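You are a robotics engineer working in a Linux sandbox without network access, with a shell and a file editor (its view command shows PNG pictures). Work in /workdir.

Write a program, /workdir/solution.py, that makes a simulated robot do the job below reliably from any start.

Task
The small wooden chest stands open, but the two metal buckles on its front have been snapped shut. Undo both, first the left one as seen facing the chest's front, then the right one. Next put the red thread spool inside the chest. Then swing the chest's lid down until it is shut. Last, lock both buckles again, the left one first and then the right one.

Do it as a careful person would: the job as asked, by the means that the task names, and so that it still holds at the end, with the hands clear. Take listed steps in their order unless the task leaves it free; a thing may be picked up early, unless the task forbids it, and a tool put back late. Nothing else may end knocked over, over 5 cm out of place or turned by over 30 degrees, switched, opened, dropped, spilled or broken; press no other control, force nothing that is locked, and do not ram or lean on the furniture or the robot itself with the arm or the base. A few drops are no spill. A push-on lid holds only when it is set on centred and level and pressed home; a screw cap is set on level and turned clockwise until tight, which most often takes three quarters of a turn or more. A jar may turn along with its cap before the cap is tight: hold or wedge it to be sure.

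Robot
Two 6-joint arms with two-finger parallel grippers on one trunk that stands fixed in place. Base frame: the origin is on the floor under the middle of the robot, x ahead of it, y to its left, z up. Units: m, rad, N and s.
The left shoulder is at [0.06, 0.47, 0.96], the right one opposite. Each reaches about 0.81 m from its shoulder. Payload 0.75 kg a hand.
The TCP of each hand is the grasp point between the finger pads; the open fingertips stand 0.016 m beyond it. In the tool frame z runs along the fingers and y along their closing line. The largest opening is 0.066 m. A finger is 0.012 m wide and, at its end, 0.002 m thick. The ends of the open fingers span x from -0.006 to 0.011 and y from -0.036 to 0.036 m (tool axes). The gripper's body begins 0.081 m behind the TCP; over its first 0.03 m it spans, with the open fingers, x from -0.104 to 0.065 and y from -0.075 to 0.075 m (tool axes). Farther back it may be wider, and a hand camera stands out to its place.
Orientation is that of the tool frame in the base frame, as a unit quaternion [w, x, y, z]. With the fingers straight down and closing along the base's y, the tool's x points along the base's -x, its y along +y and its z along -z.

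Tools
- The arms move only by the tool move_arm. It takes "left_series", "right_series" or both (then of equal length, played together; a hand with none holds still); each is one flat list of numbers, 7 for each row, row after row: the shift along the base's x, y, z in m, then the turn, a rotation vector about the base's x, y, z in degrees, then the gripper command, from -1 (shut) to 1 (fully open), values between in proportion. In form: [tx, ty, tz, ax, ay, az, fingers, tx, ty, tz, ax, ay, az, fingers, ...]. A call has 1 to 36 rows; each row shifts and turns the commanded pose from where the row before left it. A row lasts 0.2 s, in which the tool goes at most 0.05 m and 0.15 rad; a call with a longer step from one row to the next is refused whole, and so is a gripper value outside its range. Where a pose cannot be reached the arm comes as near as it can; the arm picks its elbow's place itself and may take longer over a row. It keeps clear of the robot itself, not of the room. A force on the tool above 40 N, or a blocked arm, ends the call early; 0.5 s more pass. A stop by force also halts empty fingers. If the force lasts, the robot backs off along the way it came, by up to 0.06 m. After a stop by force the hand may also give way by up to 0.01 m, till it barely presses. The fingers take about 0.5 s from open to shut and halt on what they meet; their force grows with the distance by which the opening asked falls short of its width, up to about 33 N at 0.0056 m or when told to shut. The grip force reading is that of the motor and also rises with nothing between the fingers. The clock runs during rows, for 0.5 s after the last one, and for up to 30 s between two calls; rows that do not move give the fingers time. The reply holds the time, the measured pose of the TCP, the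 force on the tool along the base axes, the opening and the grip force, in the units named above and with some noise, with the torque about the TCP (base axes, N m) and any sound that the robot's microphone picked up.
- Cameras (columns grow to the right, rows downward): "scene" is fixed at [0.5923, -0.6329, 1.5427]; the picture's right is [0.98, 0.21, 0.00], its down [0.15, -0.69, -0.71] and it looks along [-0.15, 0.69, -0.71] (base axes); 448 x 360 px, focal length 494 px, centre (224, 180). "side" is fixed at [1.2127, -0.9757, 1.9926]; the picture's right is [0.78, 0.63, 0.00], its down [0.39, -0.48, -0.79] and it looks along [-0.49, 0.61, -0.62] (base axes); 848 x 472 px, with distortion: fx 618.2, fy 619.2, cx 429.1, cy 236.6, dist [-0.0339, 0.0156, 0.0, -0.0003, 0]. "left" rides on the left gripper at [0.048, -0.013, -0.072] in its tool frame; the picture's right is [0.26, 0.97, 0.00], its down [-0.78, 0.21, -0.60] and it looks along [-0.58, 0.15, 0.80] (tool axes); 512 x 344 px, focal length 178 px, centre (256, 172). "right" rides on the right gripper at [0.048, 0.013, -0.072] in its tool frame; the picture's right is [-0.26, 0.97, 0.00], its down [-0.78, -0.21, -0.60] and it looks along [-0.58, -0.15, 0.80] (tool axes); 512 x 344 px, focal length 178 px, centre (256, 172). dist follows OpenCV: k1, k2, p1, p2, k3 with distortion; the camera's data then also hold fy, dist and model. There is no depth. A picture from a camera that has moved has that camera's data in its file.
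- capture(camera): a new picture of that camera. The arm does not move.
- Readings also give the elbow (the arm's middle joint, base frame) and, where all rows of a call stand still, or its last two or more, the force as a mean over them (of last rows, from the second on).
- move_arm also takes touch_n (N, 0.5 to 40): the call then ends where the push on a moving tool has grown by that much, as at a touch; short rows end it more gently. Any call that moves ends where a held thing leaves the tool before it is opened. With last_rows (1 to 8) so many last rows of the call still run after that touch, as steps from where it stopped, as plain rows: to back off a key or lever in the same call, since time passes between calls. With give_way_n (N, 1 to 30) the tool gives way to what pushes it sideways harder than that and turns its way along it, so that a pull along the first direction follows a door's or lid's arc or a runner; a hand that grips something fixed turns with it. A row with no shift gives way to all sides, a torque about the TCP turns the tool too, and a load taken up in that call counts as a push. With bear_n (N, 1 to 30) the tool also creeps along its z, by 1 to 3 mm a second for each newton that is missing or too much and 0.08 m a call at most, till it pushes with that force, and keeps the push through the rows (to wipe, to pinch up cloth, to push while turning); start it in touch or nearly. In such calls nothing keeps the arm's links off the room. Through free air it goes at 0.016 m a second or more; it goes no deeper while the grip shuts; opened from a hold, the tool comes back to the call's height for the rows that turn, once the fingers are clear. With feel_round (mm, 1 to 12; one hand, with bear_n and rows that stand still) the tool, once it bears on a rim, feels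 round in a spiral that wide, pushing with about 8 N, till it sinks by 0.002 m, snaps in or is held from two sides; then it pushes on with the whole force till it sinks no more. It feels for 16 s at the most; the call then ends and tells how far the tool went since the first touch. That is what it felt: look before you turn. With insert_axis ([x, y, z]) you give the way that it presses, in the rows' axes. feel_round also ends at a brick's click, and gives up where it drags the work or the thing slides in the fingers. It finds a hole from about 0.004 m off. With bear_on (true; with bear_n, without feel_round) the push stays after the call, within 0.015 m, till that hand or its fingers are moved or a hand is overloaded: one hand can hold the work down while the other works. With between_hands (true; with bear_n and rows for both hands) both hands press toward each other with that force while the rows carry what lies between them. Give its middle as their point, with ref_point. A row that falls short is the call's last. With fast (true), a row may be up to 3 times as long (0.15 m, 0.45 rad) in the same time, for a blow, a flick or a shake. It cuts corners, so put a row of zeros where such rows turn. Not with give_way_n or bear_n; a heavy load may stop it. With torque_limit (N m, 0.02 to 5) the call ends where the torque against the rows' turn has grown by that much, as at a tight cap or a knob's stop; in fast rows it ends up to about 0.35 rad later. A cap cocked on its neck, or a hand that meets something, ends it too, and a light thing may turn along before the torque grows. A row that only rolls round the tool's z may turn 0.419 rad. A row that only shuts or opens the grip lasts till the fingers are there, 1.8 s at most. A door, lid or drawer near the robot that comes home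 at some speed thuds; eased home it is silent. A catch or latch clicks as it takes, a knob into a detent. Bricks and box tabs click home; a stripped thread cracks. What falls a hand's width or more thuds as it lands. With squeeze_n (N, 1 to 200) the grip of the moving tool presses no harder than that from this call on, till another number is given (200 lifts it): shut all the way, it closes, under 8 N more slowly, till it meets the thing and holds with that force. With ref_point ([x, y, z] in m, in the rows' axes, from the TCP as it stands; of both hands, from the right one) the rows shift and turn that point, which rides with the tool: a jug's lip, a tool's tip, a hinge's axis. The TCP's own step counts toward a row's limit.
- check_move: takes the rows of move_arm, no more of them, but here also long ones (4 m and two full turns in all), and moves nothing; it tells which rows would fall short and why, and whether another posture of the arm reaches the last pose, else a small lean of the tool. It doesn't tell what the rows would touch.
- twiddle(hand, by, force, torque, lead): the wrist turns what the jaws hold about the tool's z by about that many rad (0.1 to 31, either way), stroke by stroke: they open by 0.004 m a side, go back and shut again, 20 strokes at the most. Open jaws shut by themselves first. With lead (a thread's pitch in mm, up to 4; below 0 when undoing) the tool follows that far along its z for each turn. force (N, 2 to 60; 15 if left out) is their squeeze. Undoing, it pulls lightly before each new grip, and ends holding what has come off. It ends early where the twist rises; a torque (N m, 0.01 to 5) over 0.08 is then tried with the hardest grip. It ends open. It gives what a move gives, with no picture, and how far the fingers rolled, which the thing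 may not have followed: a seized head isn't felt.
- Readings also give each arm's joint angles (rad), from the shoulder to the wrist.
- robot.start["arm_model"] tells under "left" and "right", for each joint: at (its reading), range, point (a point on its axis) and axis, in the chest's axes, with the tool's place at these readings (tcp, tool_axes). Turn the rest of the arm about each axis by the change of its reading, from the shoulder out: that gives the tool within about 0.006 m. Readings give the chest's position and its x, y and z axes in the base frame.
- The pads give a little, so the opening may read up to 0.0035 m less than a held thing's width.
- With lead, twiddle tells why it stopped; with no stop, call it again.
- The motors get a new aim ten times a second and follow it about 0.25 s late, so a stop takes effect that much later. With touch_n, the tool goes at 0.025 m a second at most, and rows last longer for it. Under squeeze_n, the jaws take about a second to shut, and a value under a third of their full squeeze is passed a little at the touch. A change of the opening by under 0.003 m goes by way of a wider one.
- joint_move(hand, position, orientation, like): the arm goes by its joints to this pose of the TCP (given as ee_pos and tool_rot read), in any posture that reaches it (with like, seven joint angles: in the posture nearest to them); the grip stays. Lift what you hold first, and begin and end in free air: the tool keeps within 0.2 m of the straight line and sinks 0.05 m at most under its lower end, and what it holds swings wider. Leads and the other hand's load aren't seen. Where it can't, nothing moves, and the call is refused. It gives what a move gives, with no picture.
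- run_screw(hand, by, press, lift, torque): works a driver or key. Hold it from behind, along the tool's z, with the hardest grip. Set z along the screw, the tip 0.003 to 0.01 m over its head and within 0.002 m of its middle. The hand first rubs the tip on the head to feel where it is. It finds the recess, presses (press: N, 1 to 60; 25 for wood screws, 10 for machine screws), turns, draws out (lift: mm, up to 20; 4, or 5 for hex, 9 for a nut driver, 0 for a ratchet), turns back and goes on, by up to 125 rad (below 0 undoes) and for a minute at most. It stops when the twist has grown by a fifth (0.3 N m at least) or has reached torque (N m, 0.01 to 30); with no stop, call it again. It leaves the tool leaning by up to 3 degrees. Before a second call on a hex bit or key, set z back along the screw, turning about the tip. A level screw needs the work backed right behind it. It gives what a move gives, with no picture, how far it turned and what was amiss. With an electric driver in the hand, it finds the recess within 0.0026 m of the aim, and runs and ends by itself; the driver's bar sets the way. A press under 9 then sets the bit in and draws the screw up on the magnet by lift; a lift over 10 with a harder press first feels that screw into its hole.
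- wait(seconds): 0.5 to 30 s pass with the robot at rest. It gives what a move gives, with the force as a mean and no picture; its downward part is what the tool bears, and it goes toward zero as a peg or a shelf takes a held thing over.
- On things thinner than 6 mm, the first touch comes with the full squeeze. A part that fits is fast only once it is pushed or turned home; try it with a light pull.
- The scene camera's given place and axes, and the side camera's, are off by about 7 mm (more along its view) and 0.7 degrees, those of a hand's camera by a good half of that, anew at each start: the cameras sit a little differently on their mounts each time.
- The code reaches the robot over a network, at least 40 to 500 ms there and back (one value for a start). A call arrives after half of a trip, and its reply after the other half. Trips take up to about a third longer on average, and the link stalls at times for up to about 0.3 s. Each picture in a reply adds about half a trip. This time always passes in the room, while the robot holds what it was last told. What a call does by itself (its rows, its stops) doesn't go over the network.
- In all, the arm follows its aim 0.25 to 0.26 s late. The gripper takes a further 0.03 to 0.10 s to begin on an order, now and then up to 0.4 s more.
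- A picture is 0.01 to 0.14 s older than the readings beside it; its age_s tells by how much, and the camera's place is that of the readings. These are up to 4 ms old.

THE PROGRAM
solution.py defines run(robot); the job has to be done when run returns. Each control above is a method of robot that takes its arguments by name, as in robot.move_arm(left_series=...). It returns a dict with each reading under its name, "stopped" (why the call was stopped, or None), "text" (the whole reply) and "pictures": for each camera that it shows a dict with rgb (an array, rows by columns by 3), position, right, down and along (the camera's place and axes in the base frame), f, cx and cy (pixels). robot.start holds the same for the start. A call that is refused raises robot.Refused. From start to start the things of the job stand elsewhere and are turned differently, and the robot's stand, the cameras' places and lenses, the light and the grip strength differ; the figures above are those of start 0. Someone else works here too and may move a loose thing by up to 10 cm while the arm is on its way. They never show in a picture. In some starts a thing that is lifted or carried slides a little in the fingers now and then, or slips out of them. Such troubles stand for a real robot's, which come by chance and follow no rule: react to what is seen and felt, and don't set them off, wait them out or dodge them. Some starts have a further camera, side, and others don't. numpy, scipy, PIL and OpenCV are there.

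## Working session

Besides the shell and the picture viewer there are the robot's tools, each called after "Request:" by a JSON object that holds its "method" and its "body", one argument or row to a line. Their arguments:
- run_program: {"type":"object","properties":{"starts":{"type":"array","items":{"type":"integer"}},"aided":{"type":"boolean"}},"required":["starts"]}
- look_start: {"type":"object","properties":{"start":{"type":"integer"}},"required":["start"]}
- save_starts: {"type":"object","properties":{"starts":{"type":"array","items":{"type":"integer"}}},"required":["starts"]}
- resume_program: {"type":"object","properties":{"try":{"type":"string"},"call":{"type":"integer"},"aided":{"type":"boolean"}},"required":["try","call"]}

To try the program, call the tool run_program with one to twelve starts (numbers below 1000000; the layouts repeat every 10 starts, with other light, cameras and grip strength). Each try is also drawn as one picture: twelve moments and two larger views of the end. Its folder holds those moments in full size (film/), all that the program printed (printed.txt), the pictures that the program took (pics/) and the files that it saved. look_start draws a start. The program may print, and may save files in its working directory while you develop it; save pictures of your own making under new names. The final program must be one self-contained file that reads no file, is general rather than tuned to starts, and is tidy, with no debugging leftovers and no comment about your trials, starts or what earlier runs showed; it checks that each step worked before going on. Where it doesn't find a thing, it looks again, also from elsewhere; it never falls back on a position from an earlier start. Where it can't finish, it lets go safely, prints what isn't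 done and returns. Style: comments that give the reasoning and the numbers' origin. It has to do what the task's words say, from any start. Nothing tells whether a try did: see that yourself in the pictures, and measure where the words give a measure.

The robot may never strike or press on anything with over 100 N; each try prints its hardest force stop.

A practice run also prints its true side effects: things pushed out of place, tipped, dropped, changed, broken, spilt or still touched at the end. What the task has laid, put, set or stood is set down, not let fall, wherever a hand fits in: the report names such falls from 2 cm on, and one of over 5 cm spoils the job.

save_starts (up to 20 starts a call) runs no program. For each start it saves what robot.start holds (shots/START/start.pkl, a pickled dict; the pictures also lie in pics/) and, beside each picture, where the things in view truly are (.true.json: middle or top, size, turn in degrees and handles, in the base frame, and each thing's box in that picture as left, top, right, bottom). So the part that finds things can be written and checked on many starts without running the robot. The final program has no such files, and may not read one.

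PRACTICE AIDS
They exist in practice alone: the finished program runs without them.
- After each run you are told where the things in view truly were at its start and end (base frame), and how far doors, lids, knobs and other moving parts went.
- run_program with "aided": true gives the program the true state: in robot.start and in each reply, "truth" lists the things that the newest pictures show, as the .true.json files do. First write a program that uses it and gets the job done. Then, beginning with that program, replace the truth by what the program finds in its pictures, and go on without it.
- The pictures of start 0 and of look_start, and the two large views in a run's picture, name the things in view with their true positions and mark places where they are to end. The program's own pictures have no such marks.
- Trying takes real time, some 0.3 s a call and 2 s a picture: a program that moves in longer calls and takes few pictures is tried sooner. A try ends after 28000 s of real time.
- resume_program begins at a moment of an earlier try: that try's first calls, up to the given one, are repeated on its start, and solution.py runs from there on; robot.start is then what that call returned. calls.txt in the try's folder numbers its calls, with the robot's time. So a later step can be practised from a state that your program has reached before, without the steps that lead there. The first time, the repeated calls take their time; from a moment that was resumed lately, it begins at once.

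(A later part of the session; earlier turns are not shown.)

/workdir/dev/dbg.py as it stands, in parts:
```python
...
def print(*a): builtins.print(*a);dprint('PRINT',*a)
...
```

Request:
{"method": "run_program", "body": {
  "starts": [1,2,3,4,6,7,8,9,12,15],
  "aided": true
}}

```text
start 1: the program ran to its end; ended at 327 s after 258 calls; force stops 0; side effects: none; picture: runs/014_start1/film.png
truly, at the start (base frame, m): left chest buckle middle [0.417, 0.059, 0.842], turned to 170.0 degrees (shut 170.0, open 0.0); right chest buckle middle [0.652, -0.177, 0.842], turned to 170.0 degrees (shut 170.0, open 0.0); thread spool middle [0.537, -0.122, 0.781], turned -174.0 degrees; wooden chest middle [0.601, 0.007, 0.833], turned -45.0 degrees; chest lid middle [0.685, 0.091, 0.992], turned to 95.0 degrees (shut 0.0, open 95.0); sponge middle [0.495, 0.58, 1.029]; water jug middle [0.382, 0.75, 1.085], turned 155.0 degrees; left lid strap middle [0.555, 0.19, 1.039], turned to 88.0 degrees (shut 0.0, open -100.0); top right pine drawer middle [0.56, 0.628, 0.872], slid to 0.0 (shut 0.0, open 0.3)
truly, at the end (base frame, m): left chest buckle middle [0.418, 0.062, 0.842], turned to 170.0 degrees (shut 170.0, open 0.0); right chest buckle middle [0.649, -0.178, 0.842], turned to 170.0 degrees (shut 170.0, open 0.0); thread spool middle [0.643, -0.072, 0.893], turned 165.0 degrees; wooden chest middle [0.601, 0.006, 0.833], turned -46.0 degrees; chest lid middle [0.601, 0.007, 0.932], turned to -0.0 degrees (shut 0.0, open 95.0); right lid strap middle [0.651, -0.176, 0.861], turned to 0.5 degrees (shut 0.0, open -100.0); right chest handle middle [0.725, -0.16, 0.829], turned to -50.0 degrees (shut -50.0, open 78.0); notions box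 lid middle [0.676, -0.07, 0.863], turned -46.0 degrees; notions box middle [0.584, 0.025, 0.793], turned -46.0 degrees; sponge middle [0.495, 0.58, 1.029]; water jug middle [0.382, 0.75, 1.085], turned 155.0 degrees; left lid strap middle [0.42, 0.064, 0.861], turned to 0.0 degrees (shut 0.0, open -100.0); charm organiser right clip middle [0.859, 0.068, 0.788], turned to -0.0 degrees (shut 0.0, open 100.0); left chest handle middle [0.43, 0.148, 0.844], turned to -2.2 degrees (shut -50.0, open 78.0); flower brad card middle [0.976, 0.014, 0.764], turned -45.0 degrees; filigree panel middle [0.804, 0.17, 0.785], turned -35.0 degrees
truly, parts that move: left chest buckle turns from 170 (shut) to 0 (open) degrees: 170 at the start, 2.4 to 170 on the way, 170 at the end; right chest buckle turns from 170 (shut) to 0 (open) degrees: 170 at the start, -0 to 170 on the way, 170 at the end; chest lid turns from 0 (shut) to 95 (open) degrees: 95 at the start, -0 to 95 on the way, -0 at the end; left lid strap turns from 0 (shut) to -100 (open) degrees: 88 at the start, -39.6 to 88.3 on the way, 0 at the end; top right pine drawer slides from 0 (shut) to 300 (open) mm: 0 at the start, 0 to 0 on the way, 0 at the end; left chest handle turns from -50 (shut) to 78 (open) degrees: -0.2 at the start, -2.2 to -0.2 on the way, -2.2 at the end; right chest handle turns from -50 (shut) to 78 (open) degrees: -50 at the start, -50 to -50 on the way, -50 at the end; right lid strap turns from 0 (shut) to -100 (open) degrees: 88 at the start, -34.1 to 88.3 on the way, 0.5 at the end
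EXC Failed("the right buckle doesn't go all the way")

start 2: the program ran to its end; ended at 362 s after 242 calls; force stops 0; side effects: none; picture: runs/014_start2/film.png
truly, at the start (base frame, m): left chest buckle middle [0.415, 0.063, 0.842], turned to 170.0 degrees (shut 170.0, open 0.0); right chest buckle middle [0.651, -0.172, 0.842], turned to 170.0 degrees (shut 170.0, open 0.0); thread spool middle [0.519, -0.078, 0.781], turned -67.0 degrees; wooden chest middle [0.598, 0.012, 0.833], turned -45.0 degrees; chest lid middle [0.683, 0.097, 0.992], turned to 95.0 degrees (shut 0.0, open 95.0); sponge middle [0.459, 0.545, 1.029]; water jug middle [0.346, 0.714, 1.085], turned 155.0 degrees; top right pine drawer middle [0.525, 0.592, 0.872], slid to 0.0 (shut 0.0, open 0.3); left lid strap middle [0.552, 0.195, 1.039], turned to 88.0 degrees (shut 0.0, open -100.0); kettle switch middle [0.227, 0.881, 1.051], turned to 0.0 degrees (shut 0.0, open 14.0); spray bottle trigger middle [0.582, 0.801, 1.238], turned to -0.0 degrees (shut 0.0, open 20.0); spray bottle middle [0.615, 0.785, 1.148], turned -25.0 degrees
truly, at the end (base frame, m): left chest buckle middle [0.422, 0.062, 0.842], turned to 170.0 degrees (shut 170.0, open 0.0); right chest buckle middle [0.669, -0.161, 0.842], turned to 169.9 degrees (shut 170.0, open 0.0); thread spool middle [0.652, -0.052, 0.893], turned -75.0 degrees; wooden chest middle [0.608, 0.02, 0.833], turned -42.0 degrees; chest lid middle [0.609, 0.02, 0.932], turned to -0.0 degrees (shut 0.0, open 95.0); right lid strap middle [0.671, -0.159, 0.861], turned to 0.6 degrees (shut 0.0, open -100.0); right chest handle middle [0.743, -0.137, 0.829], turned to -50.0 degrees (shut -50.0, open 78.0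); notions box lid middle [0.688, -0.052, 0.863], turned -42.0 degrees; sponge middle [0.459, 0.545, 1.029]; notions box middle [0.589, 0.037, 0.793], turned -42.0 degrees; water jug middle [0.346, 0.714, 1.085], turned 155.0 degrees; charm organiser right clip middle [0.823, 0.033, 0.788], turned to -0.0 degrees (shut 0.0, open 100.0); left lid strap middle [0.424, 0.064, 0.861], turned to -0.1 degrees (shut 0.0, open -100.0); flower brad card middle [0.94, -0.021, 0.764], turned -45.0 degrees; filigree panel middle [0.769, 0.135, 0.785], turned -35.0 degrees; filigree corner middle [0.781, 0.154, 0.791], turned -32.0 degrees
truly, parts that move: left chest buckle turns from 170 (shut) to 0 (open) degrees: 170 at the start, 0.1 to 170 on the way, 170 at the end; right chest buckle turns from 170 (shut) to 0 (open) degrees: 170 at the start, 3.4 to 170 on the way, 169.9 at the end; chest lid turns from 0 (shut) to 95 (open) degrees: 95 at the start, -0 to 95 on the way, -0 at the end; top right pine drawer slides from 0 (shut) to 300 (open) mm: 0 at the start, 0 to 0 on the way, 0 at the end; left lid strap turns from 0 (shut) to -100 (open) degrees: 88 at the start, -34.1 to 88.5 on the way, -0.1 at the end; kettle switch turns from 0 (shut) to 14 (open) degrees: 0 at the start, 0 to 0 on the way, 0 at the end; spray bottle trigger turns from 0 (shut) to 20 (open) degrees: -0 at the start, -0 to -0 on the way, -0 at the end; left chest handle turns from -50 (shut) to 78 (open) degrees: -0.2 at the start, -1.7 to -0.2 on the way, -1.7 at the end
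EXC Failed("the right buckle doesn't go all the way")

start 3: the program ran to its end; ended at 286 s after 219 calls; force stops 0; side effects: none; picture: runs/014_start3/film.png
truly, at the start (base frame, m): left chest buckle middle [0.347, 0.129, 0.842], turned to 170.0 degrees (shut 170.0, open 0.0); right chest buckle middle [0.588, -0.101, 0.842], turned to 170.0 degrees (shut 170.0, open 0.0); thread spool middle [0.373, -0.012, 0.781], turned -82.0 degrees; wooden chest middle [0.532, 0.081, 0.833], turned -44.0 degrees; chest lid middle [0.615, 0.167, 0.992], turned to 95.0 degrees (shut 0.0, open 95.0); left lid strap middle [0.482, 0.263, 1.039], turned to 88.0 degrees (shut 0.0, open -100.0); left chest handle middle [0.355, 0.215, 0.845], turned to -0.2 degrees (shut -50.0, open 78.0)
truly, at the end (base frame, m): left chest buckle middle [0.35, 0.13, 0.842], turned to 170.0 degrees (shut 170.0, open 0.0); right chest buckle middle [0.59, -0.101, 0.842], turned to 170.0 degrees (shut 170.0, open 0.0); thread spool middle [0.579, 0.007, 0.893], turned -72.0 degrees; wooden chest middle [0.535, 0.082, 0.833], turned -44.0 degrees; chest lid middle [0.535, 0.082, 0.932], turned to -0.0 degrees (shut 0.0, open 95.0); right lid strap middle [0.592, -0.099, 0.861], turned to 0.5 degrees (shut 0.0, open -100.0); sponge middle [0.389, 0.615, 1.029]; right chest handle middle [0.665, -0.079, 0.829], turned to -50.0 degrees (shut -50.0, open 78.0); notions box lid middle [0.612, 0.008, 0.863], turned -44.0 degrees; water jug middle [0.276, 0.785, 1.085], turned 155.0 degrees; notions box middle [0.517, 0.1, 0.793], turned -44.0 degrees; left lid strap middle [0.352, 0.132, 0.861], turned to 0.3 degrees (shut 0.0, open -100.0); top right pine drawer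 middle [0.454, 0.663, 0.872], slid to 0.0 (shut 0.0, open 0.3); left chest handle middle [0.358, 0.216, 0.844], turned to -1.9 degrees (shut -50.0, open 78.0); charm organiser right clip middle [0.753, 0.103, 0.788], turned to -0.0 degrees (shut 0.0, open 100.0); charm organiser left clip middle [0.622, 0.195, 0.801], turned to -0.0 degrees (shut 0.0, open 100.0)
truly, parts that move: left chest buckle turns from 170 (shut) to 0 (open) degrees: 170 at the start, 2.8 to 170 on the way, 170 at the end; right chest buckle turns from 170 (shut) to 0 (open) degrees: 170 at the start, -0 to 170 on the way, 170 at the end; chest lid turns from 0 (shut) to 95 (open) degrees: 95 at the start, -0 to 95 on the way, -0 at the end; left lid strap turns from 0 (shut) to -100 (open) degrees: 88 at the start, -52.3 to 88.3 on the way, 0.3 at the end; left chest handle turns from -50 (shut) to 78 (open) degrees: -0.2 at the start, -1.9 to -0.2 on the way, -1.9 at the end; top right pine drawer slides from 0 (shut) to 300 (open) mm: 0 at the start, 0 to 0 on the way, 0 at the end; right chest handle turns from -50 (shut) to 78 (open) degrees: -50 at the start, -50 to -50 on the way, -50 at the end; right lid strap turns from 0 (shut) to -100 (open) degrees: 88 at the start, -44.4 to 88.3 on the way, 0.5 at the end

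start 4: the program ran to its end; ended at 219 s after 167 calls; force stops 0; side effects: chest left buckle does not stay where it was left; picture: runs/014_start4/film.png
truly, at the start (base frame, m): left chest buckle middle [0.417, 0.059, 0.842], turned to 170.0 degrees (shut 170.0, open 0.0); right chest buckle middle [0.652, -0.177, 0.842], turned to 170.0 degrees (shut 170.0, open 0.0); thread spool middle [0.472, -0.042, 0.781], turned 163.0 degrees; wooden chest middle [0.601, 0.007, 0.833], turned -45.0 degrees; chest lid middle [0.685, 0.091, 0.992], turned to 95.0 degrees (shut 0.0, open 95.0); sponge middle [0.495, 0.58, 1.029]; water jug middle [0.382, 0.75, 1.085], turned 155.0 degrees; left lid strap middle [0.555, 0.19, 1.039], turned to 88.0 degrees (shut 0.0, open -100.0); top right pine drawer middle [0.56, 0.628, 0.872], slid to 0.0 (shut 0.0, open 0.3)
truly, at the end (base frame, m): left chest buckle middle [0.409, 0.051, 0.835], turned to 124.9 degrees (shut 170.0, open 0.0); right chest buckle middle [0.653, -0.176, 0.81], turned to 0.5 degrees (shut 170.0, open 0.0); thread spool middle [0.648, -0.073, 0.893], turned -178.0 degrees; wooden chest middle [0.6, 0.006, 0.833], turned -45.0 degrees; chest lid middle [0.601, 0.006, 0.932], turned to -0.0 degrees (shut 0.0, open 95.0); left lid strap middle [0.417, 0.059, 0.861], turned to -3.0 degrees (shut 0.0, open -100.0); left chest handle middle [0.427, 0.144, 0.844], turned to -1.7 degrees (shut -50.0, open 78.0); notions box middle [0.583, 0.024, 0.793], turned -45.0 degrees; sponge middle [0.495, 0.58, 1.029]; notions box lid middle [0.676, -0.07, 0.863], turned -45.0 degrees; water jug middle [0.382, 0.75, 1.085], turned 155.0 degrees; right lid strap middle [0.652, -0.177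, 0.861], turned to -2.4 degrees (shut 0.0, open -100.0); charm organiser left clip middle [0.728, 0.159, 0.801], turned to -0.0 degrees (shut 0.0, open 100.0); right chest handle middle [0.727, -0.158, 0.829], turned to -50.0 degrees (shut -50.0, open 78.0); wooden typewriter shape middle [0.758, 0.185, 0.791], turned -23.0 degrees; filigree panel middle [0.804, 0.17, 0.785], turned -35.0 degrees
truly, parts that move: left chest buckle turns from 170 (shut) to 0 (open) degrees: 170 at the start, 0 to 170 on the way, 124.9 at the end; right chest buckle turns from 170 (shut) to 0 (open) degrees: 170 at the start, 0.5 to 170 on the way, 0.5 at the end; chest lid turns from 0 (shut) to 95 (open) degrees: 95 at the start, -0 to 95 on the way, -0 at the end; left lid strap turns from 0 (shut) to -100 (open) degrees: 88 at the start, -33.8 to 88.8 on the way, -3 at the end; top right pine drawer slides from 0 (shut) to 300 (open) mm: 0 at the start, 0 to 0 on the way, 0 at the end; left chest handle turns from -50 (shut) to 78 (open) degrees: -0.2 at the start, -1.7 to -0.2 on the way, -1.7 at the end; right chest handle turns from -50 (shut) to 78 (open) degrees: -50 at the start, -50 to -50 on the way, -50 at the end; right lid strap turns from 0 (shut) to -100 (open) degrees: 88 at the start, -41.8 to 88.6 on the way, -2.4 at the end
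EXC Failed("the right hand doesn't get to the buckle")

start 6: the program ran to its end; ended at 299 s after 251 calls; force stops 0; side effects: none; picture: runs/014_start6/film.png
truly, at the start (base frame, m): left chest buckle middle [0.382, 0.023, 0.842], turned to 170.0 degrees (shut 170.0, open 0.0); right chest buckle middle [0.617, -0.212, 0.842], turned to 170.0 degrees (shut 170.0, open 0.0); thread spool middle [0.518, -0.155, 0.781], turned 87.0 degrees; wooden chest middle [0.565, -0.029, 0.833], turned -45.0 degrees; chest lid middle [0.65, 0.056, 0.992], turned to 95.0 degrees (shut 0.0, open 95.0); sponge middle [0.46, 0.544, 1.029]; water jug middle [0.346, 0.714, 1.085], turned 155.0 degrees; top right pine drawer middle [0.525, 0.592, 0.872], slid to 0.0 (shut 0.0, open 0.3); left lid strap middle [0.52, 0.154, 1.039], turned to 88.0 degrees (shut 0.0, open -100.0); kettle switch middle [0.227, 0.881, 1.051], turned to 0.0 degrees (shut 0.0, open 14.0); left chest handle middle [0.391, 0.109, 0.845], turned to -0.2 degrees (shut -50.0, open 78.0); spray bottle middle [0.615, 0.785, 1.148], turned -25.0 degrees
truly, at the end (base frame, m): left chest buckle middle [0.384, 0.022, 0.842], turned to 170.0 degrees (shut 170.0, open 0.0); right chest buckle middle [0.62, -0.213, 0.842], turned to 169.9 degrees (shut 170.0, open 0.0); thread spool middle [0.614, -0.106, 0.893], turned 77.0 degrees; wooden chest middle [0.568, -0.029, 0.833], turned -45.0 degrees; chest lid middle [0.568, -0.029, 0.932], turned to -0.0 degrees (shut 0.0, open 95.0); right lid strap middle [0.622, -0.211, 0.861], turned to 0.6 degrees (shut 0.0, open -100.0); sponge middle [0.46, 0.544, 1.029]; right chest handle middle [0.695, -0.192, 0.829], turned to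 -50.0 degrees (shut -50.0, open 78.0); notions box lid middle [0.644, -0.104, 0.863], turned -45.0 degrees; water jug middle [0.346, 0.714, 1.085], turned 155.0 degrees; notions box middle [0.55, -0.011, 0.793], turned -45.0 degrees; left lid strap middle [0.386, 0.024, 0.861], turned to -0.2 degrees (shut 0.0, open -100.0); top right pine drawer middle [0.525, 0.592, 0.872], slid to 0.0 (shut 0.0, open 0.3)
truly, parts that move: left chest buckle turns from 170 (shut) to 0 (open) degrees: 170 at the start, -0 to 170 on the way, 170 at the end; right chest buckle turns from 170 (shut) to 0 (open) degrees: 170 at the start, 1.4 to 170 on the way, 169.9 at the end; chest lid turns from 0 (shut) to 95 (open) degrees: 95 at the start, -0 to 95 on the way, -0 at the end; top right pine drawer slides from 0 (shut) to 300 (open) mm: 0 at the start, 0 to 0 on the way, 0 at the end; left lid strap turns from 0 (shut) to -100 (open) degrees: 88 at the start, -14.8 to 88.5 on the way, -0.2 at the end; kettle switch turns from 0 (shut) to 14 (open) degrees: 0 at the start, 0 to 0 on the way, 0 at the end; left chest handle turns from -50 (shut) to 78 (open) degrees: -0.2 at the start, -2 to -0.2 on the way, -2 at the end; right chest handle turns from -50 (shut) to 78 (open) degrees: -50 at the start, -50 to -50 on the way, -50 at the end

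start 7: the program ran to its end; ended at 262 s after 195 calls; force stops 0; side effects: none; picture: runs/014_start7/film.png
truly, at the start (base frame, m): left chest buckle middle [0.382, 0.023, 0.842], turned to 170.0 degrees (shut 170.0, open 0.0); right chest buckle middle [0.617, -0.212, 0.842], turned to 170.0 degrees (shut 170.0, open 0.0); thread spool middle [0.552, -0.205, 0.781], turned 58.0 degrees; wooden chest middle [0.565, -0.029, 0.833], turned -45.0 degrees; chest lid middle [0.65, 0.056, 0.992], turned to 95.0 degrees (shut 0.0, open 95.0); sponge middle [0.46, 0.544, 1.029]; water jug middle [0.346, 0.714, 1.085], turned 155.0 degrees; top right pine drawer middle [0.525, 0.592, 0.872], slid to 0.0 (shut 0.0, open 0.3); left lid strap middle [0.52, 0.154, 1.039], turned to 88.0 degrees (shut 0.0, open -100.0); spray bottle middle [0.615, 0.785, 1.148], turned -25.0 degrees
truly, at the end (base frame, m): left chest buckle middle [0.384, 0.026, 0.842], turned to 170.0 degrees (shut 170.0, open 0.0); right chest buckle middle [0.617, -0.212, 0.842], turned to 169.9 degrees (shut 170.0, open 0.0); thread spool middle [0.613, -0.107, 0.893], turned 58.0 degrees; wooden chest middle [0.567, -0.028, 0.833], turned -46.0 degrees; chest lid middle [0.568, -0.027, 0.932], turned to -0.0 degrees (shut 0.0, open 95.0); right lid strap middle [0.619, -0.21, 0.861], turned to 0.4 degrees (shut 0.0, open -100.0); sponge middle [0.46, 0.544, 1.029]; right chest handle middle [0.692, -0.192, 0.829], turned to -50.0 degrees (shut -50.0, open 78.0); notions box lid middle [0.642, -0.103, 0.863], turned -46.0 degrees; water jug middle [0.346, 0.714, 1.085], turned 155.0 degrees; notions box middle [0.55, -0.009, 0.793], turned -46.0 degrees; left lid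 strap middle [0.386, 0.028, 0.861], turned to 0.5 degrees (shut 0.0, open -100.0); top right pine drawer middle [0.525, 0.592, 0.872], slid to 0.0 (shut 0.0, open 0.3)
truly, parts that move: left chest buckle turns from 170 (shut) to 0 (open) degrees: 170 at the start, 3 to 170 on the way, 170 at the end; right chest buckle turns from 170 (shut) to 0 (open) degrees: 170 at the start, 3.7 to 170 on the way, 169.9 at the end; chest lid turns from 0 (shut) to 95 (open) degrees: 95 at the start, -0 to 95 on the way, -0 at the end; top right pine drawer slides from 0 (shut) to 300 (open) mm: 0 at the start, 0 to 0 on the way, 0 at the end; left lid strap turns from 0 (shut) to -100 (open) degrees: 88 at the start, -75.6 to 88.4 on the way, 0.5 at the end; left chest handle turns from -50 (shut) to 78 (open) degrees: -0.2 at the start, -1.8 to -0.2 on the way, -1.8 at the end; right chest handle turns from -50 (shut) to 78 (open) degrees: -50 at the start, -50 to -50 on the way, -50 at the end; right lid strap turns from 0 (shut) to -100 (open) degrees: 88 at the start, -42.7 to 88.3 on the way, 0.4 at the end

start 8: the program ran to its end; ended at 214 s after 159 calls; force stops 0; side effects: none; picture: runs/014_start8/film.png
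truly, at the start (base frame, m): left chest buckle middle [0.311, 0.094, 0.842], turned to 170.0 degrees (shut 170.0, open 0.0); right chest buckle middle [0.546, -0.141, 0.842], turned to 170.0 degrees (shut 170.0, open 0.0); thread spool middle [0.38, -0.025, 0.781], turned -173.0 degrees; wooden chest middle [0.495, 0.042, 0.833], turned -45.0 degrees; chest lid middle [0.579, 0.127, 0.992], turned to 95.0 degrees (shut 0.0, open 95.0); left lid strap middle [0.449, 0.225, 1.039], turned to 88.0 degrees (shut 0.0, open -100.0); left chest handle middle [0.32, 0.18, 0.845], turned to -0.2 degrees (shut -50.0, open 78.0); notions box lid middle [0.571, -0.033, 0.863], turned -45.0 degrees
truly, at the end (base frame, m): left chest buckle middle [0.304, 0.087, 0.819], turned to 65.0 degrees (shut 170.0, open 0.0); right chest buckle middle [0.548, -0.141, 0.81], turned to 5.2 degrees (shut 170.0, open 0.0); thread spool middle [0.539, -0.032, 0.893], turned -162.0 degrees; wooden chest middle [0.496, 0.042, 0.833], turned -45.0 degrees; chest lid middle [0.497, 0.043, 0.932], turned to -0.0 degrees (shut 0.0, open 95.0); left lid strap middle [0.312, 0.095, 0.861], turned to -4.3 degrees (shut 0.0, open -100.0); left chest handle middle [0.323, 0.182, 0.844], turned to -1.6 degrees (shut -50.0, open 78.0); notions box middle [0.479, 0.061, 0.793], turned -45.0 degrees; sponge middle [0.389, 0.615, 1.029]; notions box lid middle [0.572, -0.033, 0.863], turned -45.0 degrees; right lid strap middle [0.546, -0.142, 0.861], turned to -3.9 degrees (shut 0.0, open -100.0); charm organiser left clip middle [0.622, 0.195, 0.801], turned to -0.0 degrees (shut 0.0, open 100.0); water jug middle [0.275, 0.785, 1.085], turned 155.0 degrees; wooden typewriter shape middle [0.652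, 0.221, 0.791], turned -23.0 degrees; right chest handle middle [0.622, -0.122, 0.829], turned to -50.0 degrees (shut -50.0, open 78.0); top right pine drawer middle [0.454, 0.663, 0.872], slid to 0.0 (shut 0.0, open 0.3)
truly, parts that move: left chest buckle turns from 170 (shut) to 0 (open) degrees: 170 at the start, -0 to 170 on the way, 65 at the end; right chest buckle turns from 170 (shut) to 0 (open) degrees: 170 at the start, 5.2 to 170 on the way, 5.2 at the end; chest lid turns from 0 (shut) to 95 (open) degrees: 95 at the start, -0 to 95 on the way, -0 at the end; left lid strap turns from 0 (shut) to -100 (open) degrees: 88 at the start, -25.5 to 88.4 on the way, -4.3 at the end; left chest handle turns from -50 (shut) to 78 (open) degrees: -0.2 at the start, -1.6 to -0.2 on the way, -1.6 at the end; top right pine drawer slides from 0 (shut) to 300 (open) mm: 0 at the start, 0 to 0 on the way, 0 at the end; right chest handle turns from -50 (shut) to 78 (open) degrees: -50 at the start, -50 to -50 on the way, -50 at the end; right lid strap turns from 0 (shut) to -100 (open) degrees: 88 at the start, -31.8 to 88.4 on the way, -3.9 at the end
EXC Failed("the right hand doesn't get to the buckle")

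start 9: the program ran to its end; ended at 271 s after 188 calls; force stops 0; side effects: none; picture: runs/014_start9/film.png
truly, at the start (base frame, m): left chest buckle middle [0.382, 0.023, 0.842], turned to 170.0 degrees (shut 170.0, open 0.0); right chest buckle middle [0.617, -0.212, 0.842], turned to 170.0 degrees (shut 170.0, open 0.0); thread spool middle [0.419, -0.071, 0.781], turned 122.0 degrees; wooden chest middle [0.565, -0.028, 0.833], turned -45.0 degrees; chest lid middle [0.65, 0.056, 0.992], turned to 95.0 degrees (shut 0.0, open 95.0); sponge middle [0.459, 0.545, 1.029]; water jug middle [0.346, 0.714, 1.085], turned 155.0 degrees; top right pine drawer middle [0.525, 0.592, 0.872], slid to 0.0 (shut 0.0, open 0.3); left lid strap middle [0.52, 0.154, 1.039], turned to 88.0 degrees (shut 0.0, open -100.0); kettle switch middle [0.227, 0.881, 1.051], turned to 0.0 degrees (shut 0.0, open 14.0); spray bottle trigger middle [0.582, 0.801, 1.238], turned to -0.0 degrees (shut 0.0, open 20.0); spray bottle middle [0.615, 0.785, 1.148], turned -25.0 degrees
truly, at the end (base frame, m): left chest buckle middle [0.383, 0.024, 0.842], turned to 169.9 degrees (shut 170.0, open 0.0); right chest buckle middle [0.618, -0.212, 0.81], turned to 6.2 degrees (shut 170.0, open 0.0); thread spool middle [0.61, -0.106, 0.893], turned 141.0 degrees; wooden chest middle [0.566, -0.028, 0.833], turned -45.0 degrees; chest lid middle [0.567, -0.028, 0.932], turned to -0.0 degrees (shut 0.0, open 95.0); right lid strap middle [0.616, -0.212, 0.861], turned to -4.0 degrees (shut 0.0, open -100.0); right chest handle middle [0.692, -0.192, 0.829], turned to -50.0 degrees (shut -50.0, open 78.0); notions box lid middle [0.642, -0.104, 0.863], turned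 -45.0 degrees; sponge middle [0.459, 0.545, 1.029]; notions box middle [0.549, -0.01, 0.793], turned -45.0 degrees; water jug middle [0.346, 0.714, 1.085], turned 155.0 degrees; left lid strap middle [0.385, 0.026, 0.861], turned to 0.5 degrees (shut 0.0, open -100.0); charm organiser right clip middle [0.823, 0.033, 0.788], turned to -0.0 degrees (shut 0.0, open 100.0); charm organiser left clip middle [0.692, 0.124, 0.801], turned to -0.0 degrees (shut 0.0, open 100.0); top right pine drawer middle [0.525, 0.592, 0.872], slid to 0.0 (shut 0.0, open 0.3); left chest handle middle [0.393, 0.11, 0.844], turned to -1.7 degrees (shut -50.0, open 78.0)
truly, parts that move: left chest buckle turns from 170 (shut) to 0 (open) degrees: 170 at the start, 4.4 to 170 on the way, 169.9 at the end; right chest buckle turns from 170 (shut) to 0 (open) degrees: 170 at the start, 6.2 to 170 on the way, 6.2 at the end; chest lid turns from 0 (shut) to 95 (open) degrees: 95 at the start, -0 to 95 on the way, -0 at the end; top right pine drawer slides from 0 (shut) to 300 (open) mm: 0 at the start, 0 to 0 on the way, 0 at the end; left lid strap turns from 0 (shut) to -100 (open) degrees: 88 at the start, -38.7 to 88.4 on the way, 0.5 at the end; kettle switch turns from 0 (shut) to 14 (open) degrees: 0 at the start, 0 to 0 on the way, 0 at the end; spray bottle trigger turns from 0 (shut) to 20 (open) degrees: -0 at the start, -0 to -0 on the way, -0 at the end; left chest handle turns from -50 (shut) to 78 (open) degrees: -0.2 at the start, -1.7 to -0.2 on the way, -1.7 at the end
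EXC Failed("the right buckle can't be made out")

start 12: the program ran to its end; ended at 176 s after 111 calls; force stops 1, the hardest at 40 N; side effects: chest lid is still touched; picture: runs/014_start12/film.png
truly, at the start (base frame, m): left chest buckle middle [0.415, 0.063, 0.842], turned to 170.0 degrees (shut 170.0, open 0.0); right chest buckle middle [0.651, -0.172, 0.842], turned to 170.0 degrees (shut 170.0, open 0.0); thread spool middle [0.519, -0.078, 0.781], turned -67.0 degrees; wooden chest middle [0.598, 0.012, 0.833], turned -45.0 degrees; chest lid middle [0.683, 0.096, 0.992], turned to 95.0 degrees (shut 0.0, open 95.0); sponge middle [0.46, 0.544, 1.029]; water jug middle [0.346, 0.714, 1.085], turned 155.0 degrees; top right pine drawer middle [0.525, 0.592, 0.872], slid to 0.0 (shut 0.0, open 0.3); left lid strap middle [0.552, 0.194, 1.039], turned to 88.0 degrees (shut 0.0, open -100.0); spray bottle trigger middle [0.582, 0.8, 1.238], turned to -0.0 degrees (shut 0.0, open 20.0); spray bottle middle [0.615, 0.785, 1.148], turned -25.0 degrees
truly, at the end (base frame, m): left chest buckle middle [0.416, 0.064, 0.81], turned to 1.0 degrees (shut 170.0, open 0.0); right chest buckle middle [0.653, -0.17, 0.81], turned to 0.5 degrees (shut 170.0, open 0.0); thread spool middle [0.648, -0.063, 0.893], turned -78.0 degrees; wooden chest middle [0.599, 0.011, 0.833], turned -45.0 degrees; chest lid middle [0.632, 0.045, 0.989], turned to 48.2 degrees (shut 0.0, open 95.0); right lid strap middle [0.704, -0.129, 0.995], turned to 56.1 degrees (shut 0.0, open -100.0); left lid strap middle [0.465, 0.107, 0.994], turned to 56.5 degrees (shut 0.0, open -100.0); notions box lid middle [0.675, -0.064, 0.863], turned -45.0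 degrees; left chest handle middle [0.424, 0.148, 0.845], turned to -1.1 degrees (shut -50.0, open 78.0); right chest handle middle [0.727, -0.151, 0.829], turned to -50.0 degrees (shut -50.0, open 78.0); notions box middle [0.581, 0.03, 0.793], turned -45.0 degrees; charm organiser right clip middle [0.823, 0.033, 0.788], turned to -0.0 degrees (shut 0.0, open 100.0); wooden flower shape middle [0.744, 0.248, 0.818], turned -18.0 degrees; bead organiser left clip middle [0.739, 0.234, 0.787], turned to -0.0 degrees (shut 0.0, open 100.0); filigree corner middle [0.788, 0.241, 0.812], turned 145.0 degrees; cat charm middle [0.788, 0.255, 0.817], turned -25.0 degrees
truly, parts that move: left chest buckle turns from 170 (shut) to 0 (open) degrees: 170 at the start, -0 to 170 on the way, 1 at the end; right chest buckle turns from 170 (shut) to 0 (open) degrees: 170 at the start, -0 to 170 on the way, 0.5 at the end; chest lid turns from 0 (shut) to 95 (open) degrees: 95 at the start, 48.2 to 95 on the way, 48.2 at the end; top right pine drawer slides from 0 (shut) to 300 (open) mm: 0 at the start, 0 to 0 on the way, 0 at the end; left lid strap turns from 0 (shut) to -100 (open) degrees: 88 at the start, 56.5 to 88.7 on the way, 56.5 at the end; spray bottle trigger turns from 0 (shut) to 20 (open) degrees: -0 at the start, -0 to -0 on the way, -0 at the end; left chest handle turns from -50 (shut) to 78 (open) degrees: -0.2 at the start, -1.1 to -0.2 on the way, -1.1 at the end; right chest handle turns from -50 (shut) to 78 (open) degrees: -50 at the start, -50 to -50 on the way, -50 at the end
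EXC Failed('the fingers missed the right strap')

start 15: the program ran to its end; ended at 285 s after 188 calls; force stops 0; side effects: none; picture: runs/014_start15/film.png
truly, at the start (base frame, m): left chest buckle middle [0.382, 0.023, 0.842], turned to 170.0 degrees (shut 170.0, open 0.0); right chest buckle middle [0.617, -0.212, 0.842], turned to 170.0 degrees (shut 170.0, open 0.0); thread spool middle [0.385, -0.032, 0.781], turned -76.0 degrees; wooden chest middle [0.565, -0.029, 0.833], turned -45.0 degrees; chest lid middle [0.65, 0.056, 0.992], turned to 95.0 degrees (shut 0.0, open 95.0); sponge middle [0.46, 0.544, 1.029]; water jug middle [0.346, 0.714, 1.085], turned 155.0 degrees; top right pine drawer middle [0.525, 0.592, 0.872], slid to 0.0 (shut 0.0, open 0.3); left lid strap middle [0.52, 0.154, 1.039], turned to 88.0 degrees (shut 0.0, open -100.0); spray bottle trigger middle [0.582, 0.8, 1.238], turned to -0.0 degrees (shut 0.0, open 20.0); kettle switch middle [0.227, 0.881, 1.051], turned to 0.0 degrees (shut 0.0, open 14.0)
truly, at the end (base frame, m): left chest buckle middle [0.381, 0.021, 0.842], turned to 170.0 degrees (shut 170.0, open 0.0); right chest buckle middle [0.617, -0.214, 0.842], turned to 170.0 degrees (shut 170.0, open 0.0); thread spool middle [0.609, -0.104, 0.893], turned -66.0 degrees; wooden chest middle [0.565, -0.03, 0.833], turned -45.0 degrees; chest lid middle [0.565, -0.03, 0.932], turned to -0.0 degrees (shut 0.0, open 95.0); right lid strap middle [0.619, -0.212, 0.861], turned to 0.0 degrees (shut 0.0, open -100.0); sponge middle [0.46, 0.544, 1.029]; right chest handle middle [0.693, -0.193, 0.829], turned to -50.0 degrees (shut -50.0, open 78.0); notions box lid middle [0.642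, -0.105, 0.863], turned -45.0 degrees; water jug middle [0.346, 0.714, 1.085], turned 155.0 degrees; notions box middle [0.547, -0.012, 0.793], turned -45.0 degrees; left lid strap middle [0.383, 0.023, 0.861], turned to 0.1 degrees (shut 0.0, open -100.0); top right pine drawer middle [0.525, 0.592, 0.872], slid to 0.0 (shut 0.0, open 0.3)
truly, parts that move: left chest buckle turns from 170 (shut) to 0 (open) degrees: 170 at the start, -0 to 170 on the way, 170 at the end; right chest buckle turns from 170 (shut) to 0 (open) degrees: 170 at the start, 2.2 to 170 on the way, 170 at the end; chest lid turns from 0 (shut) to 95 (open) degrees: 95 at the start, -0 to 95 on the way, -0 at the end; top right pine drawer slides from 0 (shut) to 300 (open) mm: 0 at the start, 0 to 0 on the way, 0 at the end; left lid strap turns from 0 (shut) to -100 (open) degrees: 88 at the start, -44.9 to 89 on the way, 0.1 at the end; spray bottle trigger turns from 0 (shut) to 20 (open) degrees: -0 at the start, -0 to -0 on the way, -0 at the end; kettle switch turns from 0 (shut) to 14 (open) degrees: 0 at the start, 0 to 0 on the way, 0 at the end; left chest handle turns from -50 (shut) to 78 (open) degrees: -0.2 at the start, -2 to -0.2 on the way, -2 at the end
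```

```bash
cd /workdir/runs; ls 014_start4; grep -h cpu 014_*/dbg.txt | tr '\n' ' '; echo; for s in 4 8; do echo == $s; grep -B14 "FAILED" 014_start$s/dbg.txt | cut -c1-200; done
```

```text
calls.txt
dbg.txt
film
film.png
log.pkl
pics
printed.txt
solution.py
cpu 35 cpu 22 cpu 32 cpu 35 cpu 32 cpu 28 cpu 35 cpu 32 cpu 28 cpu 30 
== 4
   > c157 buckle_angle r to [-166.5 -138.   130. ] miss [-2.7  3.7  5.7] | dq [   6 -119   56  141   53 -144] err [  0   0 -17  27   1 -37] lag [ -2  43 -13   0  -4  -3] F [ 6 13 -7] gap 66.1
38 c158 t210 buckle_angle right tip [-169.2 -134.3  135.8] gap 66.1 | L=-0 LB=125 LLS=-3 RB=0 RLS=-2 C(0.600 0.006 -45) S[ 89.8 -21.9 133. ] tilt 0
      fit 0.73 [ 0.2 -0.4  1. ]
   > c159 buckle_angle r to [-166.5 -138.    75. ] miss [ 0.8 -4.1 -3.9] | dq [   0  107   49 -399  -88  422] err [ 2 -1 12  3  3  0] lag [ -2  -7 -21  10   4 -15] F [0 1 3] gap 66.1
39 c160 t211 buckle_angle right tip [-165.7 -142.1   71.1] gap 66.1 | L=-0 LB=125 LLS=-3 RB=0 RLS=-2 C(0.600 0.006 -45) S[ 89.8 -21.9 133. ] tilt 0
      fit 0.76 [-0.4 -0.1 -0.9]
  = buckle_angle ['left'] 123.0
   > c161 line_up r to [-166.5 -129.7   66. ] miss [-2.7 -0.6  0.4] | dq [ -7  38 -48  -9  -7   5] err [ 2 -2  2  5 -6 -7] lag [  1  -8   3  12   6 -15] F [ -6 -10   6] gap 50.1
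40 c162 t213 line_up right tip [-169.2 -130.3   66.4] gap 50.1 | L=-0 LB=125 LLS=-3 RB=0 RLS=-2 C(0.600 0.006 -45) S[ 89.8 -21.9 133. ] tilt 0
      fit 0.84 [ 0.1  0.8 -0.8]
   > c164 line_up r to [-166.5 -114.7   61. ] miss [-1.5  0.2 -0.8] | dq [ -11   45  -69   93   12 -100] err [  0   2   1 -13  -8  11] lag [  2  -9   4   9  -4 -12] F [ -5 -11   6] gap 13.0
   > c165 line_up r to [-166.5 -114.7   61. ] miss [-0.3  2.2  4.9] | dq [  0  -2  -1  13   8 -11] err [  0  -5  -8  24   6 -29] lag [ 2 43  4  3 -8 -6] F [ 1  1 -5] gap 13.0
   > c166 line_up r to [-166.5 -114.7   61. ] miss [ 0.4 -1.3 -2.6] | dq [  0   5   8 -24  -6  29] err [ 0  2  4 -7 -1  6] lag [  2  -8 -14  14   2 -19] F [-1  1  3] gap 13.0
   > c167 line_up r to [-166.5 -114.7   61. ] miss [-2.   3.   4.8] | dq [ 0 -2 -4  7  1 -6] err [ -1  -2 -11  36  -3 -36] lag [  2  41   5   9   2 -13] F [ 2  2 -6] gap 13.0
   FAILED the right hand doesn't get to the buckle ['run', 'swing_buckle', 'g', 'push_loop', 'line_up']
== 8
   > c150 buckle_angle r to [-166.5 -138.   130. ] miss [-1.9 -1.2 -1.6] | dq [   8 -134   -4  271   74 -298] err [ 5  3 -2  4  4  0] lag [ -5  35   5 -19  -7  17] F [ 0 -3 -8] gap 65.3
38 c151 t207 buckle_angle right tip [-168.4 -139.2  128.4] gap 65.3 | L=-0 LB=65 LLS=-4 RB=5 RLS=-4 C(0.496 0.042 -45) S[ 82.7 -21.9 133. ] tilt 0
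      fit 0.80 [ 0.9 -0.5  0.4]
   > c152 buckle_angle r to [-166.5 -138.    75. ] miss [ 1.8 -3.1 -0.4] | dq [  -2  107   29 -271  -64  298] err [  2  -7  17 -27   1  39] lag [  0  -4 -16   4  -3  -8] F [0 5 5] gap 65.3
39 c153 t208 buckle_angle right tip [-164.7 -141.1   74.6] gap 65.3 | L=-0 LB=65 LLS=-4 RB=5 RLS=-4 C(0.496 0.042 -45) S[ 82.7 -21.9 133. ] tilt 0
      fit 0.90 [-0.8  0.1 -0.6]
  = buckle_angle ['left'] 61.0
   > c154 line_up r to [-166.5 -119.9   60.1] miss [ 1.5 -3.  -2.7] | dq [-23  76 -89  36 -15 -61] err [ 2 -1 10 -6  4 13] lag [  0  -7   6 -20  -3  19] F [ -6 -15   6] gap 49.4
40 c155 t210 line_up right tip [-165.  -122.9   57.4] gap 49.4 | L=-0 LB=65 LLS=-4 RB=5 RLS=-4 C(0.496 0.042 -45) S[ 82.7 -21.9 133. ] tilt 0
      fit 0.87 [0.1 0.4 0.2]
   > c156 line_up r to [-166.5 -104.9   55.1] miss [-0.3 -0.8 -2. ] | dq [-17  45 -75  57  -9 -82] err [  2   3   1 -10   2  14] lag [  1  -8  12 -23  -1  25] F [ -6 -17   6] gap 49.4
   > c157 line_up r to [-166.5 -104.9   55.1] miss [-1.3  0.4 -1.4] | dq [ -2  -3  -1  10  -2 -14] err [  0   5  -6  16  -3 -14] lag [  2  35  12 -28   0  29] F [-1 -1 -6] gap 49.4
   > c158 line_up r to [-166.5 -104.9   55.1] miss [0.2 0.8 1.2] | dq [  0  -5   6 -16   3  14] err [  0  -1   3 -26  -3  28] lag [ 2 38 -7 -3 -5  1] F [ 5 19 -9] gap 49.4
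   > c159 line_up r to [-166.5 -104.9   55.1] miss [-1.8  2.4  4.1] | dq [  0   1  -3  26   3 -28] err [ -1  -3  -9  14  -3 -12] lag [  2  38  13 -22  -6  24] F [-1 -5 -6] gap 49.4
   FAILED the right hand doesn't get to the buckle ['run', 'swing_buckle', 'g', 'pull_loop', 'line_up']
```

```bash
cd /workdir/dev; cat > fr.py <<'E'
import re,glob,numpy as np,sys
np.set_printoptions(precision=1,suppress=True,linewidth=200)
def moves(f):
    out=[]
    for l in open(f):
        m=re.match(r'   > c(\d+) (\S+) (\w) to \[(.*?)\] miss \[(.*?)\] \| dq \[(.*?)\] err \[(.*?)\] lag \[(.*?)\] F \[(.*?)\] gap (\S+)',l)
        if m: out.append(dict(c=int(m[1]),where=m[2],h=m[3],**{k:np.array(m[i].split(),float) for k,i in zip(('to','miss','dq','err','lag','F'),range(4,10))}))
    return out
if __name__=='__main__':
  for f in sorted(glob.glob('/workdir/runs/%s_*/dbg.txt'%sys.argv[1])):
    M=[m for m in moves(f) if m['h']=='r' and m['where'] in('buckle_angle','line_up')]
    print(f.split('/')[-2],len(M))
    for side in (-1,1):
        S=[m for m in M if np.sign(m['to'][0])==side]
        dq=np.array([m['dq'] for m in S]);tl=np.array([m['lag']+m['err'] for m in S])
        s=''
        for j in (1,2):
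            for d in (1,-1):
                for d2 in (1,-1):
                    k=(dq[:,j]*d>1.9)&(dq[:,3-j]*d2>1.9)
                    s+=' j%d%s/%s %5.1f±%3.1f'%(j,'+-'[d<0],'+-'[d2<0],tl[k,j].mean() if k.any() else np.nan,tl[k,j].std() if k.any() else np.nan)
        print('  ',side,s)
E
python3 fr.py 014
```

```text
014_start1 92
   -1  j1+/+  -3.3±7.6 j1+/-  -1.1±6.0 j1-/+  45.2±5.7 j1-/-  43.5±5.5 j2+/+  -9.4±8.7 j2+/- -11.2±14.3 j2-/+  12.4±8.1 j2-/-   8.5±9.5
   1  j1+/+  -7.6±11.2 j1+/-  -8.0±9.4 j1-/+  42.4±6.5 j1-/-  50.0±0.0 j2+/+  -5.8±8.2 j2+/- -11.5±12.0 j2-/+  13.0±6.4 j2-/-  16.0±0.0
014_start12 29
   -1  j1+/+  -9.0±7.9 j1+/-  -6.3±7.7 j1-/+  33.5±2.5 j1-/-   nan±nan j2+/+ -17.0±10.1 j2+/- -25.8±2.9 j2-/+   9.9±12.3 j2-/-   nan±nan
   1  j1+/+ -12.0±1.4 j1+/-  -7.6±2.2 j1-/+  41.0±0.0 j1-/-  40.0±0.0 j2+/+ -18.7±3.8 j2+/- -35.0±0.0 j2-/+  -5.8±3.9 j2-/- -14.0±0.0
014_start15 53
   -1  j1+/+  -6.8±7.8 j1+/-  -3.8±7.4 j1-/+  33.2±6.5 j1-/-  40.0±4.0 j2+/+  -1.3±7.3 j2+/-  -1.6±1.6 j2-/+  14.8±3.9 j2-/-   8.5±4.5
   1  j1+/+  -3.0±8.0 j1+/-  -1.9±7.2 j1-/+  41.3±5.7 j1-/-  49.0±0.0 j2+/+  -2.3±2.4 j2+/-  -6.0±6.5 j2-/+  14.6±3.1 j2-/-  16.0±0.0
014_start2 85
   -1  j1+/+   1.1±7.8 j1+/-   1.8±6.1 j1-/+  45.2±2.3 j1-/-   nan±nan j2+/+ -11.1±4.7 j2+/- -11.8±16.5 j2-/+   9.3±8.6 j2-/-   nan±nan
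   1  j1+/+  -2.8±8.6 j1+/-  -4.1±7.1 j1-/+  42.4±4.2 j1-/-  42.0±0.0 j2+/+ -11.1±5.7 j2+/- -15.6±9.3 j2-/+   6.3±5.4 j2-/-   1.0±0.0
014_start3 73
   -1  j1+/+   0.0±5.6 j1+/-   1.9±7.3 j1-/+  48.4±4.0 j1-/-  45.0±0.0 j2+/+  -7.1±5.9 j2+/- -13.2±12.0 j2-/+   8.5±6.3 j2-/-  14.0±0.0
   1  j1+/+  -1.6±6.0 j1+/-  -0.9±4.7 j1-/+  42.8±3.1 j1-/-  46.0±1.0 j2+/+  -6.7±7.4 j2+/- -15.0±7.6 j2-/+   7.3±8.5 j2-/-   5.5±8.5
014_start4 46
   -1  j1+/+  -3.9±8.7 j1+/-  -4.5±9.5 j1-/+  43.8±4.0 j1-/-  39.0±0.0 j2+/+  -5.2±4.5 j2+/- -12.0±13.1 j2-/+  10.1±6.3 j2-/-  -6.0±0.0
   1  j1+/+  -8.5±9.8 j1+/-  -3.8±9.7 j1-/+  37.0±4.3 j1-/-   nan±nan j2+/+  -9.0±4.3 j2+/- -26.7±10.8 j2-/+   2.1±5.6 j2-/-   nan±nan
014_start6 83
   -1  j1+/+  -6.6±10.4 j1+/-  -7.0±11.1 j1-/+  36.8±1.7 j1-/-  44.0±0.0 j2+/+  -9.9±7.1 j2+/- -17.4±7.5 j2-/+   7.6±8.1 j2-/-   8.0±0.0
   1  j1+/+ -10.1±10.0 j1+/-  -6.2±7.8 j1-/+  34.6±7.3 j1-/-   nan±nan j2+/+  -9.6±4.1 j2+/- -10.7±5.9 j2-/+   6.3±5.6 j2-/-   nan±nan
014_start7 58
   -1  j1+/+  -0.8±7.2 j1+/-   1.5±6.1 j1-/+  38.0±3.2 j1-/-  45.0±0.0 j2+/+  -5.5±1.6 j2+/- -12.8±7.5 j2-/+  12.8±4.1 j2-/-  10.0±0.0
   1  j1+/+  -2.7±8.4 j1+/-  -1.2±6.9 j1-/+  34.6±4.2 j1-/-   nan±nan j2+/+  -6.3±5.2 j2+/-  -6.8±8.2 j2-/+  10.3±4.8 j2-/-   nan±nan
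014_start8 46
   -1  j1+/+  -0.9±5.9 j1+/-   0.8±4.7 j1-/+  41.2±5.6 j1-/-  38.0±0.0 j2+/+  -5.3±7.3 j2+/-  -6.8±14.2 j2-/+  13.5±6.7 j2-/-   3.0±0.0
   1  j1+/+   4.3±2.5 j1+/-   4.0±2.6 j1-/+  43.0±0.0 j1-/-  40.0±0.0 j2+/+  -4.3±1.7 j2+/-  -8.0±0.0 j2-/+  15.8±3.0 j2-/-  20.0±0.0
014_start9 58
   -1  j1+/+  -5.1±7.2 j1+/-  -2.7±7.0 j1-/+  36.4±5.9 j1-/-  36.0±0.0 j2+/+  -7.6±7.6 j2+/-  -9.6±5.1 j2-/+  11.2±5.9 j2-/-  -2.0±0.0
   1  j1+/+   0.5±6.6 j1+/-   0.3±4.7 j1-/+  47.0±1.4 j1-/-   nan±nan j2+/+  -5.2±3.5 j2+/-   2.3±7.6 j2-/+  13.8±2.9 j2-/-   nan±nan
```

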